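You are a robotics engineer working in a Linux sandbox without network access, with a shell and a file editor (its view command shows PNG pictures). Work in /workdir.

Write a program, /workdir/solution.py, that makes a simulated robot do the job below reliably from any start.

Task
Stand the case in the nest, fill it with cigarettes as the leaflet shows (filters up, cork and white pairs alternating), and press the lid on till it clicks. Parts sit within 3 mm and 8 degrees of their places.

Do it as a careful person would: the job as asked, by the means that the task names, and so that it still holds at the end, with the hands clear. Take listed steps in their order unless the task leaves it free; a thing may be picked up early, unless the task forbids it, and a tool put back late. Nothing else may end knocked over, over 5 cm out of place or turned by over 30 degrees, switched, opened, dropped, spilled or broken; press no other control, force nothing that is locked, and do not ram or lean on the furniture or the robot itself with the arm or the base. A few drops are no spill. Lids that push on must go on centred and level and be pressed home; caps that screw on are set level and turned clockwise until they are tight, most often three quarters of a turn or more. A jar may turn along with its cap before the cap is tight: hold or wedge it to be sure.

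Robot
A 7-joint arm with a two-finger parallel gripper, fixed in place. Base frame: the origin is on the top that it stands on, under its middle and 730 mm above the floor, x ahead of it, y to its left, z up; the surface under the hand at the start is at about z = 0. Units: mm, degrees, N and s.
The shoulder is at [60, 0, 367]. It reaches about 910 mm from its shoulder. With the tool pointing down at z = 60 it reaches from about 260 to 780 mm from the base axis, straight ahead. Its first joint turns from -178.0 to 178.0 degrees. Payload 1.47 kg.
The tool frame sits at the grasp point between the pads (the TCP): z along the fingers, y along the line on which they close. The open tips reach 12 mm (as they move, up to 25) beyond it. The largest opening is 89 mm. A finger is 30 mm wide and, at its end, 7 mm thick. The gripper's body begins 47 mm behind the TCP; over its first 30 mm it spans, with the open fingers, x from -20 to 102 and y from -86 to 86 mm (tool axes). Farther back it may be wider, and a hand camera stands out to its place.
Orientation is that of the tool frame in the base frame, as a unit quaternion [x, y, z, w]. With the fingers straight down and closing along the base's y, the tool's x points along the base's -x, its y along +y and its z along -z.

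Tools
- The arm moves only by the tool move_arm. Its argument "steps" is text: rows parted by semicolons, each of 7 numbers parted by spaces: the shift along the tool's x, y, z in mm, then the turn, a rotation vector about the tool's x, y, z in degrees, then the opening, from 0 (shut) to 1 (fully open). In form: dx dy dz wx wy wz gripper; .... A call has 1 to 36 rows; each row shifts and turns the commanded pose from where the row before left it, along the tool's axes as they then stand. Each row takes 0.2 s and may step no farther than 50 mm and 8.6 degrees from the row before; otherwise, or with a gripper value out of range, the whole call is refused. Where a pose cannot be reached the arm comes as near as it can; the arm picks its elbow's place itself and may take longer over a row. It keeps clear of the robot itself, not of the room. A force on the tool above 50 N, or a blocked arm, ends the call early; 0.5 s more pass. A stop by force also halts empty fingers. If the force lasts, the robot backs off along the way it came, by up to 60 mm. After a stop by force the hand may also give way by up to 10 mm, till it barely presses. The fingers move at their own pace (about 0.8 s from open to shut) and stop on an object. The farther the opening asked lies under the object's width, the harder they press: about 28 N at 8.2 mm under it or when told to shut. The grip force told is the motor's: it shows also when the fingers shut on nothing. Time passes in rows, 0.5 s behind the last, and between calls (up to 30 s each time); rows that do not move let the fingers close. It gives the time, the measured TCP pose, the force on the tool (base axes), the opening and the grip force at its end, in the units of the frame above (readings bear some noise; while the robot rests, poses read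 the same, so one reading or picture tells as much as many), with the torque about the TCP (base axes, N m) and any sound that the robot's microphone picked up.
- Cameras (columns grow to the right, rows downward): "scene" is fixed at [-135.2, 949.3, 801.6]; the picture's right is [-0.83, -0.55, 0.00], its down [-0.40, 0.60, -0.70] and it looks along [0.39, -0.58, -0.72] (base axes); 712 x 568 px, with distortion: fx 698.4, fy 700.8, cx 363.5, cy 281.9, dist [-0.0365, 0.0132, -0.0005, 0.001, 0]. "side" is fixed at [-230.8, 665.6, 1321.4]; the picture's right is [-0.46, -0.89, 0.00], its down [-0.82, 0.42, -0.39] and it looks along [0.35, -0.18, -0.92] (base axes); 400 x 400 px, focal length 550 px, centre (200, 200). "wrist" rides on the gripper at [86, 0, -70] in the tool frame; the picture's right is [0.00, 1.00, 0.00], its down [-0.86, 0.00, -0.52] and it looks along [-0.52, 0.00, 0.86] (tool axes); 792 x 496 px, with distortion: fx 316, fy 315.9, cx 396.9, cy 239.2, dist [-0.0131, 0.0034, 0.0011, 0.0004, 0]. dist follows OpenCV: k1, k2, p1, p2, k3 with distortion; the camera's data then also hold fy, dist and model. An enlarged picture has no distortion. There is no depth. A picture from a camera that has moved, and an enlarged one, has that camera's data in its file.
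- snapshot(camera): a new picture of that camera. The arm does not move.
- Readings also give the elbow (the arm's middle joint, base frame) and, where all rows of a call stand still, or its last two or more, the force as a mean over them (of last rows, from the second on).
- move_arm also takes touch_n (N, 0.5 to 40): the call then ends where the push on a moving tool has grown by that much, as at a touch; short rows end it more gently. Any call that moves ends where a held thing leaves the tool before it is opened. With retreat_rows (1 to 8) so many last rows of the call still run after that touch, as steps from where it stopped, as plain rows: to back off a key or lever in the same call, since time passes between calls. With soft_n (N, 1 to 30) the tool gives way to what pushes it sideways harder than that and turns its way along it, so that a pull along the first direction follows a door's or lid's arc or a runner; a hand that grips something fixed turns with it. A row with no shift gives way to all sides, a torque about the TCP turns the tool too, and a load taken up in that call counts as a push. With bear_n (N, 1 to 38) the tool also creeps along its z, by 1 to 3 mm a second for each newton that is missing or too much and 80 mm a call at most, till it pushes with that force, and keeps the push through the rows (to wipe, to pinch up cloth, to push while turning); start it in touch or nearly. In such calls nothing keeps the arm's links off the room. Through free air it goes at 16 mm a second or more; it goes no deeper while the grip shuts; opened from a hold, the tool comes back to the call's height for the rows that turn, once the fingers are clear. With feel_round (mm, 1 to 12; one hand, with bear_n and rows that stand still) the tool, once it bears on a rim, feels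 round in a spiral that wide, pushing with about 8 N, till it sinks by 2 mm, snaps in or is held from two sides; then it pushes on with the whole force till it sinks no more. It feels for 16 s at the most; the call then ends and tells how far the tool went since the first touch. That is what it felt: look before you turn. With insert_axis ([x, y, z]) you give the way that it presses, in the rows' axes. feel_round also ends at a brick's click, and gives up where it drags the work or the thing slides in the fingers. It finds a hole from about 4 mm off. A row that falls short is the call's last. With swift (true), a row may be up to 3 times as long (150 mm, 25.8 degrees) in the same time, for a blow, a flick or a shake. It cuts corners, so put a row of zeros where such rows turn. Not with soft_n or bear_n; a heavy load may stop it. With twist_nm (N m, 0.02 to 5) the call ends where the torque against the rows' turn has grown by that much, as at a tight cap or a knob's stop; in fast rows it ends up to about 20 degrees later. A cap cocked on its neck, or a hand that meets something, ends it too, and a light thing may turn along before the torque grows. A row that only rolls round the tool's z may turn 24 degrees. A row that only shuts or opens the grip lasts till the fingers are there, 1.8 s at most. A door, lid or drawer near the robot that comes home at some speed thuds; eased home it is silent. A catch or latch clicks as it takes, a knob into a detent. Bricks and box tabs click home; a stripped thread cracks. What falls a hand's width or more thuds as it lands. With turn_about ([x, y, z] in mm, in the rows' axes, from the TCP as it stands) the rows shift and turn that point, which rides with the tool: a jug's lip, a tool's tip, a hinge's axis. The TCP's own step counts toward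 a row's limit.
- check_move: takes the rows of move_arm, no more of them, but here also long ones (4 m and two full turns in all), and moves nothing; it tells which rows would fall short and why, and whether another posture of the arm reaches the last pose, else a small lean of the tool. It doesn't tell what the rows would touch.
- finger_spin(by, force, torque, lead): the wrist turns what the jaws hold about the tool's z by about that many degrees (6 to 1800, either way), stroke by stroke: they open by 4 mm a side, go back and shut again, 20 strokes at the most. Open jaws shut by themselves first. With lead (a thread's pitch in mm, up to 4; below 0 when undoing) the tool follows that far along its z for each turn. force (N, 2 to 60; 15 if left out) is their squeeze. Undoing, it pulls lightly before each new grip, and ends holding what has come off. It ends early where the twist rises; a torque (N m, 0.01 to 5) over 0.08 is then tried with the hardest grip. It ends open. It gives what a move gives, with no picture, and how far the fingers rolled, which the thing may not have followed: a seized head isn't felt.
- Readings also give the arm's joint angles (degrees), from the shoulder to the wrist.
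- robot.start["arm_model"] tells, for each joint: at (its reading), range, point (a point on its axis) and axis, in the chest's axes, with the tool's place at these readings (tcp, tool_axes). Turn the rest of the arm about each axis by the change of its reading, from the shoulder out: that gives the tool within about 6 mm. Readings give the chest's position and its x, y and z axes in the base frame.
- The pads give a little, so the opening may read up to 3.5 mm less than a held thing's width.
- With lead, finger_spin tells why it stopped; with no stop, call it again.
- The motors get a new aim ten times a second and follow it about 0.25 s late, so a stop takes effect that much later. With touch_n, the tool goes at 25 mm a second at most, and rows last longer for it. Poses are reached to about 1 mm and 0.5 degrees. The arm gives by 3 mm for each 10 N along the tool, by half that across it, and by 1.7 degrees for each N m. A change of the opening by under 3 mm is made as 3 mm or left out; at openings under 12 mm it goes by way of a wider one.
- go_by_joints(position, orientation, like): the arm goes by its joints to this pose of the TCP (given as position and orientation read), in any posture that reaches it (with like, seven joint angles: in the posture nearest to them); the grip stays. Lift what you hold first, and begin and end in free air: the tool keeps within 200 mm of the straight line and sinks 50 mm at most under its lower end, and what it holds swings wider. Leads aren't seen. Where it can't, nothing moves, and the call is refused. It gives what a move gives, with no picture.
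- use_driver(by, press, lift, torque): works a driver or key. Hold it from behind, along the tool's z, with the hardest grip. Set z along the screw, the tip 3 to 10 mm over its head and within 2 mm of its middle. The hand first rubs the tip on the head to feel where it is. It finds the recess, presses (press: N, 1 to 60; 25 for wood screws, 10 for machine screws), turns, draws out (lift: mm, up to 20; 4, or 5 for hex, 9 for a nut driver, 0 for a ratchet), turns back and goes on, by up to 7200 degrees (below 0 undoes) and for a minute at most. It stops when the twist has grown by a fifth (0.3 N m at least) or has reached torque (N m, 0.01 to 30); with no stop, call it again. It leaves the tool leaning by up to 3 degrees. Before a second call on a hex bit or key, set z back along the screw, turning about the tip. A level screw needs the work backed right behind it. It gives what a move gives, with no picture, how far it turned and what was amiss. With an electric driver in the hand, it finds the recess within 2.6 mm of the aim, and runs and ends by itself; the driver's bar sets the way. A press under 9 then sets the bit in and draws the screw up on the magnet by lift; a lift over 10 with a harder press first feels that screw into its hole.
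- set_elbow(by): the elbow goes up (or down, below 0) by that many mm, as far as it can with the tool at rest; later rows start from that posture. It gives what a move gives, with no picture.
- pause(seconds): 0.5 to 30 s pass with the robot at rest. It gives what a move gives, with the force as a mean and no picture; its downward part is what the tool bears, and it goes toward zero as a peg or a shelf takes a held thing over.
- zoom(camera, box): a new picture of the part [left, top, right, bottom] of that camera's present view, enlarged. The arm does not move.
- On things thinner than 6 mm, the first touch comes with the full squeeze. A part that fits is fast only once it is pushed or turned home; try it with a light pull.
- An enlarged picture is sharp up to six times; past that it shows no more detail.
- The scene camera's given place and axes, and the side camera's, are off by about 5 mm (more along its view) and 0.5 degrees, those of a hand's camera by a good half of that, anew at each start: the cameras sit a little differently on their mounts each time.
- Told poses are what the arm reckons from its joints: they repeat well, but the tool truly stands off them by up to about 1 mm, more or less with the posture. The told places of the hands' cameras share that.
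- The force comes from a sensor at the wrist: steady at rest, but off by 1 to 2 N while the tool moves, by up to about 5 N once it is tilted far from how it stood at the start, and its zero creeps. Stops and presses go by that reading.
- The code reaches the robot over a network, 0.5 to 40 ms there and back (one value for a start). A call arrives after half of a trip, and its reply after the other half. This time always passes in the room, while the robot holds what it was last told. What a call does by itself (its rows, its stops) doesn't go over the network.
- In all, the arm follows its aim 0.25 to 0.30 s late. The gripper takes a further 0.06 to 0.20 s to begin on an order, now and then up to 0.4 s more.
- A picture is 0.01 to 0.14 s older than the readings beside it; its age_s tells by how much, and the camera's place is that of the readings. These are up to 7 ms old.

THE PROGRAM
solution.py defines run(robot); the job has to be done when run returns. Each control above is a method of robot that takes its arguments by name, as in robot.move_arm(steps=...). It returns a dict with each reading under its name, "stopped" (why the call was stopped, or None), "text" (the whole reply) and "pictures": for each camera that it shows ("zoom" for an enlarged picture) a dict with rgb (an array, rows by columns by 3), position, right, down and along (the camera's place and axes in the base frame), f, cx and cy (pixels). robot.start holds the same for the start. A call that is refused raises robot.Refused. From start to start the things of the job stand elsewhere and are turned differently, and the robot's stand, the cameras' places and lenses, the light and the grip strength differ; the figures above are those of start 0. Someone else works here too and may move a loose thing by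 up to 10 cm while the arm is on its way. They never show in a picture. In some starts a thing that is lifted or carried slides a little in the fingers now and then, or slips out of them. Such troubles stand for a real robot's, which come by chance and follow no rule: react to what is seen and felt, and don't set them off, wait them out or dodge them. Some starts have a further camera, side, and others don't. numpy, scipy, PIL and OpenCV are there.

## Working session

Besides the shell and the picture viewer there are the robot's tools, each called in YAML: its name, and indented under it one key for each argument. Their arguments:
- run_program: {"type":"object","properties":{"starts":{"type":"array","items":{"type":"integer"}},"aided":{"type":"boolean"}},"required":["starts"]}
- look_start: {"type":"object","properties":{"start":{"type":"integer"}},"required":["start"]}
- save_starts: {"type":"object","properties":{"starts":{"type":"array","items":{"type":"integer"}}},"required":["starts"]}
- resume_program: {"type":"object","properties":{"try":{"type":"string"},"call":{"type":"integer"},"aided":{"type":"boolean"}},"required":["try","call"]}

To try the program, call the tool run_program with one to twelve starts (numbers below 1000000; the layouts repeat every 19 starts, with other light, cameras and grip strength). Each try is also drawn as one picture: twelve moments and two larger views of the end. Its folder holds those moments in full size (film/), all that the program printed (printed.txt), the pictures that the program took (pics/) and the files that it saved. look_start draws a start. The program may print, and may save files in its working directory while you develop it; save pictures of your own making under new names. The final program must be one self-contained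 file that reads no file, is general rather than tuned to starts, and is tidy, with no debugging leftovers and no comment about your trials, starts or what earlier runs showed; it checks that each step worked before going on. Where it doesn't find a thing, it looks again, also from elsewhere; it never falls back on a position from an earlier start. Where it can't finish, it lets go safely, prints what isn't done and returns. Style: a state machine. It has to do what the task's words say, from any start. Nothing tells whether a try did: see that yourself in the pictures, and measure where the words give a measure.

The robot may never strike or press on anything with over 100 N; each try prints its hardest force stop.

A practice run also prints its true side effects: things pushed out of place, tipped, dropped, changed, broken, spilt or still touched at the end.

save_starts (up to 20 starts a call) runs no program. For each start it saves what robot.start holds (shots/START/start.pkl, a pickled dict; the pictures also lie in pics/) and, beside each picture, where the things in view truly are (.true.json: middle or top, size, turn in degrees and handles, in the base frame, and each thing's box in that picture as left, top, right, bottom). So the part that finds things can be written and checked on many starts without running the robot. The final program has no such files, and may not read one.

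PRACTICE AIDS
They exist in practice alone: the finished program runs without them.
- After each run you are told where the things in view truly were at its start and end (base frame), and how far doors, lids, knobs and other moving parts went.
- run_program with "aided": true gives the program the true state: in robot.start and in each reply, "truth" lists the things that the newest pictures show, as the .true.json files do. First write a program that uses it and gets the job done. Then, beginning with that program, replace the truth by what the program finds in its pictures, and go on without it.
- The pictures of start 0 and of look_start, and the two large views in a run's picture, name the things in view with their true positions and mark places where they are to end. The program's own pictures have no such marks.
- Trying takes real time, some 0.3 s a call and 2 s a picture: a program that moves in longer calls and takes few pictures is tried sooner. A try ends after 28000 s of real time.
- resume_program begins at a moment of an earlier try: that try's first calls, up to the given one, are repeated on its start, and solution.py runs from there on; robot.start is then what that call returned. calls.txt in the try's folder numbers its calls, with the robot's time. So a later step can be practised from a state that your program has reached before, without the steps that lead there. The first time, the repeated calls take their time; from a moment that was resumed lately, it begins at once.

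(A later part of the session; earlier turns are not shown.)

```bash
cd /workdir/dev; ls -la; wc -l p*.py z_dev.py; cat build.sh; cat p0*.py p1*.py
```

```text
total 388
drwxr-xr-x 3 agent agent  4096 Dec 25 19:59 .
drwxr-xr-x 7 agent agent  4096 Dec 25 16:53 ..
-rw-r--r-- 1 agent agent   198 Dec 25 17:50 build.sh
-rw-r--r-- 1 agent agent 82414 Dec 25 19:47 devlib.py
-rw-r--r-- 1 agent agent   757 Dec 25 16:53 e1.py
-rw-r--r-- 1 agent agent  1548 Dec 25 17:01 e2.py
-rw-r--r-- 1 agent agent  2067 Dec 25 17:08 e3.py
-rw-r--r-- 1 agent agent  2245 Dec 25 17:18 e4.py
-rw-r--r-- 1 agent agent   217 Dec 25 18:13 ed.py
-rw-r--r-- 1 agent agent   249 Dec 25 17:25 ld.py
-rw-r--r-- 1 agent agent 78043 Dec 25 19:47 lib.py
-rw-r--r-- 1 agent agent   892 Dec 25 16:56 mont.py
drwxr-xr-x 2 agent agent  4096 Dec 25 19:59 old
-rw-r--r-- 1 agent agent  6042 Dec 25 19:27 p1_geometry.py
-rw-r--r-- 1 agent agent  9120 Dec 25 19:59 p2_arm.py
-rw-r--r-- 1 agent agent 12476 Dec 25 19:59 p3_shapes.py
-rw-r--r-- 1 agent agent 24362 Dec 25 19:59 p4_vision.py
-rw-r--r-- 1 agent agent  9096 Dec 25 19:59 p5_bench.py
-rw-r--r-- 1 agent agent  9500 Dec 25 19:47 p6_planner.py
-rw-r--r-- 1 agent agent  7887 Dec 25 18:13 p7_eyes.py
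-rw-r--r-- 1 agent agent 10265 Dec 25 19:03 p8_job.py
-rw-r--r-- 1 agent agent   175 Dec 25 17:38 par.sh
-rw-r--r-- 1 agent agent  1260 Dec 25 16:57 rect.py
-rw-r--r-- 1 agent agent  1491 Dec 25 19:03 rp.py
-rw-r--r-- 1 agent agent  1948 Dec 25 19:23 slides.py
-rw-r--r-- 1 agent agent  1210 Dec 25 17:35 t_cal.py
-rw-r--r-- 1 agent agent   976 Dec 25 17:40 t_close.py
-rw-r--r-- 1 agent agent  2694 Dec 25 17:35 t_dims.py
-rw-r--r-- 1 agent agent  3644 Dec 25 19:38 t_plan.py
-rw-r--r-- 1 agent agent  1478 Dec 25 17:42 t_survey.py
-rw-r--r-- 1 agent agent  1713 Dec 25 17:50 t_util.py
-rw-r--r-- 1 agent agent  1443 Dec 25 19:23 why.py
-rw-r--r-- 1 agent agent  1713 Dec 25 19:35 why2.py
-rw-r--r-- 1 agent agent  1044 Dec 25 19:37 why3.py
-rw-r--r-- 1 agent agent   816 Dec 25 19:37 why4.py
-rw-r--r-- 1 agent agent   976 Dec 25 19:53 why5.py
-rw-r--r-- 1 agent agent  3267 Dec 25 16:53 xlib.py
-rw-r--r-- 1 agent agent  4371 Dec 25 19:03 z_dev.py
  178 p1_geometry.py
  201 p2_arm.py
  252 p3_shapes.py
  442 p4_vision.py
  189 p5_bench.py
  178 p6_planner.py
  145 p7_eyes.py
  231 p8_job.py
   82 z_dev.py
 1898 total
cd /workdir/dev; cat $(ls p[0-9]_*.py) > lib.py; cat lib.py z_dev.py > devlib.py
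[ "$1" = dev ] && cp devlib.py ../solution.py
[ "$1" = final ] && cp lib.py ../solution.py
python -c "import devlib"
"""Stand a cigarette case in its nest, fill it as the leaflet shows and press the lid on.

Lengths are in mm, angles in degrees and forces in N. A pose is a 4 x 4 matrix in the base frame.
"""
import copy
import functools
import itertools

import cv2
import numpy as np
from scipy.spatial.transform import Rotation


class Setback(Exception):
    """A step did not work; the job looks again and tries anew."""


class Dropped(Setback):
    """The thing in the fingers is gone."""


# ---------------------------------------------------------------- geometry

UP = np.array([0.0, 0.0, 1.0])


def turn(vector):
    return cv2.Rodrigues(np.radians(np.asarray(vector, float)))[0]


def turn_vector(matrix):
    return Rotation.from_matrix(matrix).as_rotvec(degrees=True)


def turn_onto(a, b):
    """The shortest turn that takes direction a to direction b."""
    axis = np.cross(a, b)
    sine = np.linalg.norm(axis)
    return turn(axis / max(sine, 1e-9) * np.degrees(np.arctan2(sine, a @ b)))


def pose(axes=np.eye(3), place=(0, 0, 0)):
    result = np.eye(4)
    result[:3, :3], result[:3, 3] = axes, place
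    return result


def flat_pose(x, y, z, yaw):
    return pose(turn([0, 0, yaw]), (x, y, z))


def levelled(frame, z):
    """The pose stood upright at that height."""
    return flat_pose(*frame[:2, 3], z, bearing(frame[:3, 0]))


def shifted(frame, by):
    return pose(frame[:3, :3], frame[:3, 3] + by)


def inverse(frame):
    return pose(frame[:3, :3].T, -frame[:3, :3].T @ frame[:3, 3])


def carry(frame, points):
    return np.asarray(points, float) @ frame[:3, :3].T + frame[:3, 3]


def nudged(frame, step):
    """The pose moved by step: a shift and a turn, both along its own axes."""
    return frame @ pose(turn(step[3:]), step[:3])


def raised(frame, by):
    return shifted(frame, UP * by)


def backed(tool, by):
    return shifted(tool, -tool[:3, 2] * by)


def gap(a, b):
    """The distance and the angle between two poses."""
    return np.linalg.norm(a[:3, 3] - b[:3, 3]), np.linalg.norm(turn_vector(a[:3, :3].T @ b[:3, :3]))


def wrap(angle):
    return (angle + 180) % 360 - 180


def bearing(vector):
    return np.degrees(np.arctan2(vector[1], vector[0]))


def level(angle):
    return np.array([np.cos(np.radians(angle)), np.sin(np.radians(angle)), 0.0])


def tilt(frame):
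    return np.degrees(np.arccos(np.clip(frame[2, 2], -1, 1)))


def hand_axes(heading, pitch=0.0):
    """Tool axes with the camera on the side of heading; a positive pitch raises the camera."""
    return turn([0, 0, heading]) @ np.diag([1.0, -1, -1]) @ turn([0, pitch, 0])


def between(start, goal, share):
    twist = turn_vector(start[:3, :3].T @ goal[:3, :3])
    return pose(start[:3, :3] @ turn(twist * share), start[:3, 3] + (goal[:3, 3] - start[:3, 3]) * share)


def line(start, goal, step=40.0, step_angle=7.5):
    """Poses along the straight way from start (left out) to goal."""
    distance, angle = gap(start, goal)
    count = int(max(1, np.ceil(distance / step), np.ceil(angle / step_angle)))
    return [between(start, goal, share) for share in np.arange(1, count + 1) / count]


class Box:
    """A block between two corners, given in a frame of its own."""

    def __init__(self, low, high, frame=np.eye(4)):
        low, high = np.array(low, float), np.array(high, float)
        self.low, self.high = np.minimum(low, high), np.maximum(low, high)
        self.frame, self.back = frame, inverse(frame)
        self.half, self.middle = (self.high - self.low) / 2, (self.high + self.low) / 2

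    def at(self, frame):
        return Box(self.low, self.high, frame @ self.frame)

    def grown(self, by):
        return Box(self.low - by, self.high + by, self.frame)

    def bounds(self):
        """The lowest and the highest corner of the upright block that just holds it."""
        middle, half = carry(self.frame, self.middle), np.abs(self.frame[:3, :3]) @ self.half
        return middle - half, middle + half

    def corners(self):
        return carry(self.frame, list(itertools.product(*zip(self.low, self.high))))

    def distance(self, points):
        """How far the points are from the block; below zero inside it."""
        out = np.abs(carry(self.back, points) - self.middle) - self.half
        return np.linalg.norm(np.maximum(out, 0), axis=-1) + np.minimum(out.max(-1), 0)

    def hides(self, eye, points, slack=0.0):
        """Whether the block, shrunk by slack, lies between the eye and each point."""
        origin = carry(self.back, eye)
        rays = carry(self.back, points) - origin
        rays[np.abs(rays) < 1e-9] = 1e-9
        a, b = (self.low + slack - origin) / rays, (self.high - slack - origin) / rays
        enter, leave = np.minimum(a, b).max(-1), np.maximum(a, b).min(-1)
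        return (enter < leave) & (enter < 1) & (leave > 0)

    def faces(self, spacing):
        """For each face: points spread over it, its normal and the area that a point stands for."""
        counts = np.maximum(1, np.round(2 * self.half / spacing)).astype(int)
        for axis, side in itertools.product(range(3), (-1, 1)):
            ticks = [self.low[k] + 2 * self.half[k] * (np.arange(counts[k]) + 0.5) / counts[k] for k in range(3)]
            ticks[axis] = [self.middle[axis] + side * self.half[axis]]
            points = carry(self.frame, list(itertools.product(*ticks)))
            yield points, self.frame[:3, axis] * side, 4 * np.delete(self.half, axis).prod() / len(points)

    def skin(self, spacing):
        """Points all over the block's surface, its edges included."""
        counts = np.ceil(2 * self.half / spacing).astype(int) + 1
        grid = np.stack(np.meshgrid(*map(np.linspace, self.low, self.high, counts)), -1).reshape(-1, 3)
        return carry(self.frame, grid[((grid == self.low) | (grid == self.high)).any(1)])


def block(x, y, z_low, z_high, at=(0, 0)):
    """An upright block of x by y about the point at."""
    return Box((at[0] - x / 2, at[1] - y / 2, z_low), (at[0] + x / 2, at[1] + y / 2, z_high))

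cat: 'p0*.py': No such file or directory
```

```bash
cd /workdir/dev; cat p2*.py
```

```text
# ---------------------------------------------------------------- the robot

FULL_OPENING = 88.9
CAMERA_MOUNT = pose(np.array([[0, 1, 0], [-0.8566, 0, -0.516], [-0.516, 0, 0.8566]]).T, (86.3, 0, -70.2))
ROBOT_STAND = [Box((-135, -152, 0), (158, 215, 101)), block(50, 50, 100, 1200, at=(-96, 160))]
HAND_BODY = [Box((-21, -52, -78), (21, 52, -47)), Box((-30, -52, -110), (30, 52, -78)),
             Box((-39, -56, -175), (39, 56, -110)), Box((-56, -18, -135), (-30, 18, -80)),
             Box((70, -20, -97), (104, 20, -56)), Box((30, -10, -130), (75, 10, -80))]
EASY_LOW = np.array([-170, -110, -170, 33, -115, -70, -168])
EASY_HIGH = np.array([170, 112, 170, 178, 115, 150, 168])


def finger_reach(opening):
    """How far the finger tips stand beyond the TCP; the fingers swing on links."""
    return np.sqrt(55.0 ** 2 - (opening / 2 - 9) ** 2) - 29.9


def finger_boxes(opening):
    pad, tip = opening / 2, finger_reach(opening)
    parts = [(15, 0, 7, 18, 0), (15, 0, 14, 40, 18), (16, 0, 27, 52, 38), (12, -12, 42, 85, 52)]
    return [Box((-x, side * (pad + inner), tip - back), (x, side * (pad + outer), tip - front))
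            for x, inner, outer, back, front in parts for side in (-1, 1)]


def hand_boxes(opening):
    return finger_boxes(opening) + HAND_BODY


def skin_balls(boxes, spacing, radius):
    """Rows of x, y, z and a radius: balls that cover the blocks' surfaces."""
    points = np.vstack([box.skin(spacing) for box in boxes])
    return np.c_[points, np.full(len(points), radius)]


def carry_balls(frame, balls):
    return np.c_[carry(frame, balls[:, :3]), balls[:, 3]]


@functools.cache
def hand_balls(opening):
    return np.vstack([skin_balls(finger_boxes(opening), 7, 0), skin_balls(HAND_BODY, 12, 5)])


class Kinematics:
    """The arm as robot.start describes it, for trying out motions before they are made."""

    def __init__(self, start):
        model = start["arm_model"]
        chest = np.array(start["chest position"])
        self.rest = np.array(model["at"])
        self.points, self.axes = np.array(model["point"]) + chest, np.array(model["axis"])
        self.tool = pose(Rotation.from_matrix(np.array(model["tool_axes"]).T).as_matrix(), model["tcp"] + chest)
        self.shoulder = self.points[0]

    def forward(self, joints):
        """The tool's pose, and a point on each joint's axis with that axis."""
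        axes, place = np.eye(3), np.zeros(3)
        points, directions = np.zeros((7, 3)), np.zeros((7, 3))
        for k, angle in enumerate(joints - self.rest):
            points[k], directions[k] = axes @ self.points[k] + place, axes @ self.axes[k]
            axes = axes @ turn(self.axes[k] * angle)
            place = points[k] - axes @ self.points[k]
        return pose(axes, place) @ self.tool, points, directions

    def solve(self, goal, joints, rounds=8):
        """Joint angles for the pose that are near the given ones; None where the arm is not at ease."""
        for _ in range(rounds):
            tool, points, axes = self.forward(joints)
            error = np.r_[(goal[:3, 3] - tool[:3, 3]) / 300, cv2.Rodrigues(goal[:3, :3] @ tool[:3, :3].T)[0][:, 0]]
            if np.linalg.norm(error) < 0.003:
                return joints if ((joints > EASY_LOW) & (joints < EASY_HIGH)).all() else None
            jacobian = np.vstack([np.cross(axes, tool[:3, 3] - points).T / 300, axes.T])
            step = jacobian.T @ np.linalg.solve(jacobian @ jacobian.T + 1e-4 * np.eye(6), error)
            joints = joints + np.degrees(step) * min(1, 0.35 / np.abs(step).max())
        return None

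    def plain_posture(self, goal):
        """Joint angles for the pose with the elbow up, or None."""
        azimuth = bearing(goal[:3, 3] - self.shoulder)
        roll = wrap(azimuth - bearing(np.cross(UP, goal[:3, 1])))
        return self.solve(goal, np.array([azimuth, 15, 0, 115, 0, 50, roll]), rounds=25)

    def links(self, joints):
        """Balls that cover the elbow, the forearm and the wrist."""
        tool, points, axes = self.forward(joints)
        forearm = points[4] - np.linspace(0, 340, 9)[:, None] * axes[4]
        wrist = carry(tool, [(0, 0, -190), (0, 0, -225), (0, 0, -260)])
        return np.c_[np.vstack([points[3], forearm, wrist]), np.r_[68, 64, 64, np.full(7, 56), 44, 50, 50]]

    def swing(self, start, goal):
        """Poses that go round the shoulder from start to goal and keep the last joint off its stop."""
        def polar(frame):
            out = frame[:3, 3] - self.shoulder
            axes = turn([0, 0, -bearing(out)]) @ frame[:3, :3]
            lean = turn_onto(-UP, axes[:, 2])
            return np.r_[bearing(out), np.hypot(*out[:2]), frame[2, 3], bearing(lean.T @ axes[:, 0]), turn_vector(lean)]

        def part_way(s):
            azimuth, radius, height, heading, *lean = a + (b - a) * s
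            place = np.r_[self.shoulder[:2], height] + level(azimuth) * radius
            return pose(turn([0, 0, azimuth]) @ turn(lean) @ hand_axes(heading), place)

        a, b = polar(start), polar(goal)
        steps = np.array([gap(part_way(s), part_way(s + 0.125)) for s in np.arange(8) / 8]).max(0) * 8
        count = int(max(1, np.ceil(steps[0] / 40), np.ceil(steps[1] / 7.5)))
        return [part_way(s) for s in np.arange(1, count + 1) / count]


class Arm:
    """Moves the tool along lists of poses and keeps the newest readings."""

    def __init__(self, robot):
        self.robot = robot
        self.kinematics = Kinematics(robot.start)
        self.clicks = 0
        self.holding = False
        self.read(robot.start)
        self.aim, self.opening = self.tool, min(self.width, FULL_OPENING)

    @property
    def frame(self):
        return self.tool

    def read(self, reply):
        self.tool = pose(Rotation.from_quat(reply["orientation"]).as_matrix(), reply["position"])
        self.joints = np.array(reply["joint angles"])
        self.force = np.array(reply["contact_force"])
        self.width = reply["width"]
        self.stopped = reply["stopped"]
        self.clicks += any(sound in str(reply.get("heard")) for sound in ("snap", "click"))

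    def rows(self, poses):
        rows = []
        for before, after in zip([self.aim] + poses, poses):
            step = inverse(before) @ after
            numbers = [*step[:3, 3], *turn_vector(step[:3, :3]), min(1, self.opening / FULL_OPENING)]
            rows.append(" ".join(f"{number:.4f}" for number in numbers))
        return "; ".join(rows)

    def follow(self, poses, **options):
        """Go through the poses; False where the robot stopped early.

        The rows count from the commanded pose, which is not told. aim estimates it: a reading in free air
        scatters round it, and after a stop it lies where the tool got."""
        while poses:
            poses = line(self.aim, poses[0], 48, 8.4) + poses[1:]
            part, poses = poses[:36], poses[36:]
            self.read(self.robot.move_arm(steps=self.rows(part), **options))
            distance, angle = gap(self.tool, part[-1])
            stopped = self.stopped or distance > 15 or angle > 4
            free = np.linalg.norm(self.force) < 5
            if stopped or (free and (distance > 2.5 or angle > 1)):
                self.aim = self.tool
            else:
                self.aim = between(part[-1], self.tool, 0.3 * free)
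            if self.holding:
                self.check_hold(stopped)
            if stopped:
                return False
        return True

    def check_hold(self, wait):
        """Raise Dropped if the fingers have closed on nothing; wait gives them the time to do so."""
        if wait:
            self.rest()
        if self.width < self.opening + 1.3:
            self.holding = False
            raise Dropped("the thing slipped out of the fingers")

    def move(self, goal, step=25.0, **options):
        """Take the tool straight to the goal; False where it was stopped."""
        return self.follow(line(self.aim, goal, step), **options)

    def slide(self, by, step=25.0, **options):
        return self.move(shifted(self.aim, by), step, **options)

    def open_to(self, opening):
        self.holding, self.opening = False, opening
        self.follow([self.aim])

    def grip(self, width, squeeze):
        """Shut the fingers on a thing of that width; False where they found something else."""
        self.open_to(width - squeeze)
        self.holding = self.opening + squeeze / 2 < self.width < width + squeeze * 0.6
        return self.holding

    def rest(self, seconds=0.5):
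        self.read(self.robot.pause(seconds=seconds))

    def untwist(self, goal):
        """Go to a pose in free air by the joints, so as to end with the elbow up; False if that is refused."""
        like = self.kinematics.plain_posture(goal)
        try:
            self.read(self.robot.go_by_joints(position=goal[:3, 3].tolist(), like=like.tolist(),
                                              orientation=Rotation.from_matrix(goal[:3, :3]).as_quat().tolist()))
        except self.robot.Refused:
            return False
        self.aim = self.tool
        return True
```

```bash
cd /workdir/dev; cat p3*.py
```

```text
# ---------------------------------------------------------------- the things

CIGARETTE_LENGTH, CIGARETTE_WIDTH, FILTER_LENGTH = 100.0, 8.0, 30.0
CELL_PITCH, CELL_MOUTH = 12.6, 11.3
CASE_WIDTH, CASE_DEPTH, CASE_SHOULDER, CASE_HEIGHT, CASE_FLOOR = 72.5, 34.8, 60.0, 72.0, 4.0
LID_HEIGHT = 48.0
NEST_FLOOR, NEST_HEIGHT = 14.0, 36.0
BOARD_TOP, RACK_TOP = 11.0, 46.0
HALF_TURN = flat_pose(0, 0, 0, 180)
CASE_SEAT = flat_pose(0, 0, NEST_FLOOR, 0)
LID_SEAT = flat_pose(0, 0, CASE_SHOULDER, 0)
# The leaflet's pattern, by column and row, in the order of its steps.
CELLS = {(column, row): "white" if column % 2 else "cork" for column in (-2, 0, 2, -1, 1) for row in (-1, 1)}
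END_FOR_END = pose(turn([180, 0, 0]), (0, 0, CIGARETTE_LENGTH))


def rectangle(x, y, z, at=(0, 0)):
    corners = [(at[0] + i * x / 2, at[1] + j * y / 2, z) for i, j in ((-1, -1), (1, -1), (1, 1), (-1, 1))]
    return list(zip(corners, corners[1:] + corners[:1]))


def posts(x, y, z_low, z_high):
    return [((i * x / 2, j * y / 2, z_low), (i * x / 2, j * y / 2, z_high)) for i in (-1, 1) for j in (-1, 1)]


class Grasp:
    """A way to hold a thing, from the tool's axes and the middle of the finger tips in the thing's frame.

    tool is where the hand goes, held is where it is once the fingers have shut. With a skew the two differ:
    the hand comes in aslant, and the pads tip the thing as they shut."""

    def __init__(self, axes, tips, width, merit, play=16, skew=0):
        self.held = pose(axes, tips - axes[:, 2] * finger_reach(width))
        pads = pose(place=(0, 0, finger_reach(width) - 9))
        self.tool = self.held @ pads @ pose(turn([skew, 0, 0])) @ inverse(pads) if skew else self.held
        self.width, self.opening, self.merit = width, min(width + play, FULL_OPENING), merit


def points_along(edges):
    """Rows of a point and a direction, spread along straight edges."""
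    rows = []
    for a, b in np.array(edges, float):
        length = np.linalg.norm(b - a)
        rows += [np.r_[a + (b - a) / length * along, (b - a) / length]
                 for along in np.linspace(1.8, length - 1.8, max(2, int(length / 2.5)))]
    return np.array(rows).reshape(-1, 6)


class Shape:
    """What a thing looks like: solid blocks, painted patches and sharp edges, all in its own frame."""

    rests = [np.eye(4)]
    twins = [np.eye(4), HALF_TURN]
    floors = (0, 0)
    telltale = None

    def __init__(self, name, solids, spacing, edges=(), mark=None):
        self.name = name
        self.boxes = [box for box, _ in solids]
        self.corners = np.vstack([box.corners() for box in self.boxes])
        self.middle = (self.corners.min(0) + self.corners.max(0)) / 2
        self.radius = np.linalg.norm(self.corners - self.middle, axis=1).max()
        self.patches = {}
        for box, paint in solids:
            for points, normal, area in box.faces(spacing):
                bare = np.min([other.distance(points + normal * 0.5) for other in self.boxes], axis=0) > 0
                for point in points[bare]:
                    self.add_patch(point, normal * area, mark(point, normal, paint) if mark else paint)
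        self.sharp_edges = self.all_edges = points_along(edges)

    def add_patch(self, point, facing, paint):
        """A spot of paint; facing is its normal times its weight."""
        if paint:
            self.patches.setdefault(paint, []).append(np.r_[point, facing])

    def add_apron(self, x, y, spacing, paint):
        """Expect that paint on the table along a rectangle round the thing."""
        for a, b in np.array(rectangle(x, y, 0)):
            for point in np.linspace(a, b, int(np.linalg.norm(b - a) / spacing), endpoint=False):
                self.add_patch(point, UP * spacing ** 2, paint)

    def solids(self, frame):
        return [box.at(frame) for box in self.boxes]

    def outline(self, eye, rough):
        """Points on the edges, and the edges' directions there; rounded edges serve for a rough fit only."""
        return np.hsplit(self.all_edges if rough else self.sharp_edges, 2)

    def centre(self, frame):
        return carry(frame, self.middle)

    def nearest_twin(self, frame, other):
        """Of the poses that look the same as frame, the one that is turned least from the other."""
        return min((frame @ twin for twin in self.twins), key=lambda twin: gap(twin, other)[1])

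    def resting(self, rest, x, y, yaw, floor=0.0):
        """The pose in which it lies on the floor in the way of rest, with its middle over x, y."""
        frame = flat_pose(0, 0, 0, yaw) @ rest
        return shifted(frame, np.r_[[x, y] - self.centre(frame)[:2], floor - carry(frame, self.corners)[:, 2].min()])


class Packet(Shape):
    """The case or its lid. The frame is in the middle of the lower end, with x along the width."""

    rests = [np.eye(4), pose(turn([90, 0, 0])), pose(turn([0, 90, 0])), pose(turn([180, 0, 0]))]
    floors = (0, BOARD_TOP + 1)
    telltale = ("navy or gold", 35, 55)
    squeeze = 9

    def grasps(self):
        """The ways to take it by two opposite faces of its blue part."""
        body, grasps = self.boxes[0], []
        variants = [*itertools.product((11, 17, 25, 32), (0, -9, 9), (16, 8), (0,)),
                    *itertools.product((17, 24), (0,), (20,), (-14, -7, 7, 14))]
        for axis, side, angle in itertools.product(range(3), (-1, 1), np.arange(0, 360, 7.5)):
            across, width = np.eye(3)[axis] * side, np.ptp(self.corners[:, axis])
            ahead = turn(across * angle) @ np.eye(3)[axis - 1]
            axes = np.c_[np.cross(across, ahead), across, ahead]
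            for depth, aside, play, skew in variants:
                tips = body.middle + ahead * (depth - (body.half / np.maximum(np.abs(ahead), 1e-6)).min()) + axes[:, 0] * aside
                tips[axis] = self.middle[axis]
                merit = (2, 0, -6)[axis] - abs(depth - 25) / 4 - abs(aside) / 3 - (play < 16) * 4 - abs(skew)
                grasps.append(Grasp(axes, tips, width, merit, play, skew))
        return grasps


class Cigarette(Shape):
    """Its frame is at the lit end, with z towards the filter."""

    rests = [pose(turn([90, 0, 0]))]
    twins = [flat_pose(0, 0, 0, angle) for angle in range(0, 360, 15)]
    squeeze = 3

    def __init__(self, kind):
        super().__init__(kind + " cigarette", [(block(7, 7, 0, CIGARETTE_LENGTH), None)], 50)
        self.kind = kind

    def grasps(self):
        """The ways to take it: by the filter from its end or with a corner of the fingers, or across the paper."""
        grasps = []
        for twin in self.twins:
            for pitch in (0, 10, 20, 30, 45, -15, -30):
                grasps.append(Grasp(twin[:3, :3] @ hand_axes(0, pitch), UP * (CIGARETTE_LENGTH - 18), CIGARETTE_WIDTH, 0))
            for pitch, beyond, play in itertools.product((35, 45, 55, 65, -45, -55), (3.2, 1.7), (16, 8)):
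                axes = twin[:3, :3] @ hand_axes(0, pitch)
                corner = np.sign(pitch) * twin[:3, 0] * beyond + UP * (CIGARETTE_LENGTH - 14)
                merit = 2 * beyond - 14 - (play < 16) * 4
                grasps.append(Grasp(axes, corner - np.sign(pitch) * 15 * axes[:, 0], CIGARETTE_WIDTH, merit, play))
            for height, pitch, play in itertools.product((50, 20, 80), (90, -90), (16, 8)):
                axes = twin[:3, :3] @ hand_axes(0, pitch)
                merit = -10 - abs(height - 50) / 15 - (play < 16) * 4
                grasps.append(Grasp(axes, UP * height + 3.2 * axes[:, 2], CIGARETTE_WIDTH, merit, play))
        return grasps

    def squared(self, frame):
        """The same pose, rolled so that its y axis is level."""
        return pose(turn([0, 0, bearing(frame[:3, 2])]) @ turn([0, tilt(frame), 0]), frame[:3, 3])

    def outline(self, eye, rough):
        radius, ahead = CIGARETTE_WIDTH / 2, bearing(eye)
        spread = np.degrees(np.arccos(min(1, radius / np.hypot(*eye[:2]))))
        points = [level(ahead + side * spread) * radius + UP * z for side in (-1, 1) for z in np.arange(2, 99, 2.5)]
        directions = [UP] * len(points)
        for z in (0, CIGARETTE_LENGTH - FILTER_LENGTH, CIGARETTE_LENGTH):
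            end_seen = (z == 0 and eye[2] < 0) or (z == CIGARETTE_LENGTH and eye[2] > z)
            for angle in ahead + np.linspace(-55, 55, 9) + 180 * end_seen:
                points.append(level(angle) * radius + UP * z)
                directions.append(level(angle + 90))
        return np.array(points), np.array(directions)


def cell_seat(column, row):
    """The pose of a cigarette in a cell, in the case's frame."""
    return pose(place=(column * CELL_PITCH, row * CELL_PITCH / 2, CASE_FLOOR))


def make_case():
    def mark(point, normal, paint):
        label = paint == "blue" and abs(normal[1]) > 0.5 and abs(point[0]) < 29 and 16 < point[2] < 37
        return "label" if label else paint

    edges = rectangle(CASE_WIDTH, CASE_DEPTH, 0) + rectangle(CASE_WIDTH, CASE_DEPTH, CASE_SHOULDER)
    edges += posts(CASE_WIDTH, CASE_DEPTH, 0, CASE_SHOULDER) + rectangle(66.1, 28.2, CASE_SHOULDER)
    edges += posts(66.1, 28.2, CASE_SHOULDER, 69) + rectangle(64.2, 26.3, CASE_HEIGHT)
    for cell in CELLS:
        edges += rectangle(CELL_MOUTH, CELL_MOUTH, CASE_HEIGHT, cell_seat(*cell)[:2, 3])
    solids = [(block(CASE_WIDTH, CASE_DEPTH, 0, CASE_SHOULDER), "blue"), (block(66, 28, CASE_SHOULDER, CASE_HEIGHT), "gold")]
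    return Packet("case", solids, 6, edges, mark)


def make_lid():
    def mark(point, normal, paint):
        if abs(normal[1]) > 0.5 and abs(point[0]) < 29 and 29 < point[2] < 38:
            return "print"
        if abs(normal[1]) > 0.5 and abs(point[0]) < 5 and 7 < point[2] < 21:
            return None
        return "hollow" if normal[2] < -0.5 else paint

    edges = rectangle(CASE_WIDTH, CASE_DEPTH, 0) + rectangle(CASE_WIDTH, CASE_DEPTH, LID_HEIGHT)
    edges += posts(CASE_WIDTH, CASE_DEPTH, 0, LID_HEIGHT)
    lid = Packet("lid", [(block(CASE_WIDTH, CASE_DEPTH, 0, LID_HEIGHT), "blue")], 6, edges, mark)
    for side, x, z in itertools.product((-1, 1), (-2, 2), (11, 14, 17)):
        lid.add_patch((x, side * CASE_DEPTH / 2, z), (0, side * 70, 0), "gold")
    return lid


def make_nest():
    edges = rectangle(90.7, 53, NEST_HEIGHT) + rectangle(79.3, 41.4, NEST_HEIGHT)
    nest = Shape("nest", [(block(140, 96, 0, 12), "grey"), (block(90.7, 53, 12, NEST_HEIGHT), "grey")], 9, edges)
    nest.all_edges = points_along(edges + rectangle(139.4, 95.4, 11.5))
    nest.telltale = ("grey", 20, 100)
    nest.add_apron(175, 131, 12, "table")
    return nest


def make_stand(kind):
    rows, places = {"cork": ((-40, 40), (-55, 0, 55)), "white": ((40,), (-75, -25, 25, 75))}[kind]
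    solids = [(block(210, 160, 0, BOARD_TOP), "wood")]
    solids += [(block(places[-1] * 2 + 40, 24, BOARD_TOP, RACK_TOP, (0, row)), "wood") for row in rows]
    stand = Shape(kind + " stand", solids, 14)
    stand.add_apron(245, 195, 16, "table")
    stand.kind, stand.twins, stand.telltale = kind, Shape.twins[:len(rows)], ("wood", 15, 150)
    stand.slots = [flat_pose(x, y, BOARD_TOP, 0) for y in rows for x in places]
    for slot, z, angle in itertools.product(stand.slots, range(44, 100, 8), (0, 90, 180, 270)):
        paint = FILTER_PAINT[kind] if z > CIGARETTE_LENGTH - FILTER_LENGTH else "paper"
        stand.add_patch(carry(slot, UP * z), level(angle) * 250, paint + " stick")
    return stand


def make_leaflet():
    """Its frame is at the middle of the lower edge, with y towards the back."""
    sheet = pose(turn([-27.3, 0, 0]))
    leaflet = Shape("leaflet", [(Box((-210, 0, 0), (210, 5, 298), sheet), None), (Box((-210, 0, 0), (210, 190, 5)), None)], 200)
    for x, z in itertools.product(np.arange(-222, 223, 12), np.arange(-18, 320, 12)):
        edge = min(210 - abs(x), z, 298 - z)
        if z > 0 and abs(edge) < 19:
            leaflet.add_patch(carry(sheet, (x, 0, z)), -sheet[:3, 1] * 144, "paper" if edge > 0 else "not paper")
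        elif z < 0:
            leaflet.add_patch((x, z, 0), UP * 144, "table")
        elif x % 36 == 6 and z % 36 == 6:
            leaflet.add_patch(carry(sheet, (x, 0, z)), -sheet[:3, 1] * 400, "paper")
    return leaflet


FILTER_PAINT = {"cork": "cork", "white": "paper"}
CASE, LID, NEST, LEAFLET = make_case(), make_lid(), make_nest(), make_leaflet()
STANDS = {kind: make_stand(kind) for kind in FILTER_PAINT}
CIGARETTES = {kind: Cigarette(kind) for kind in FILTER_PAINT}
```

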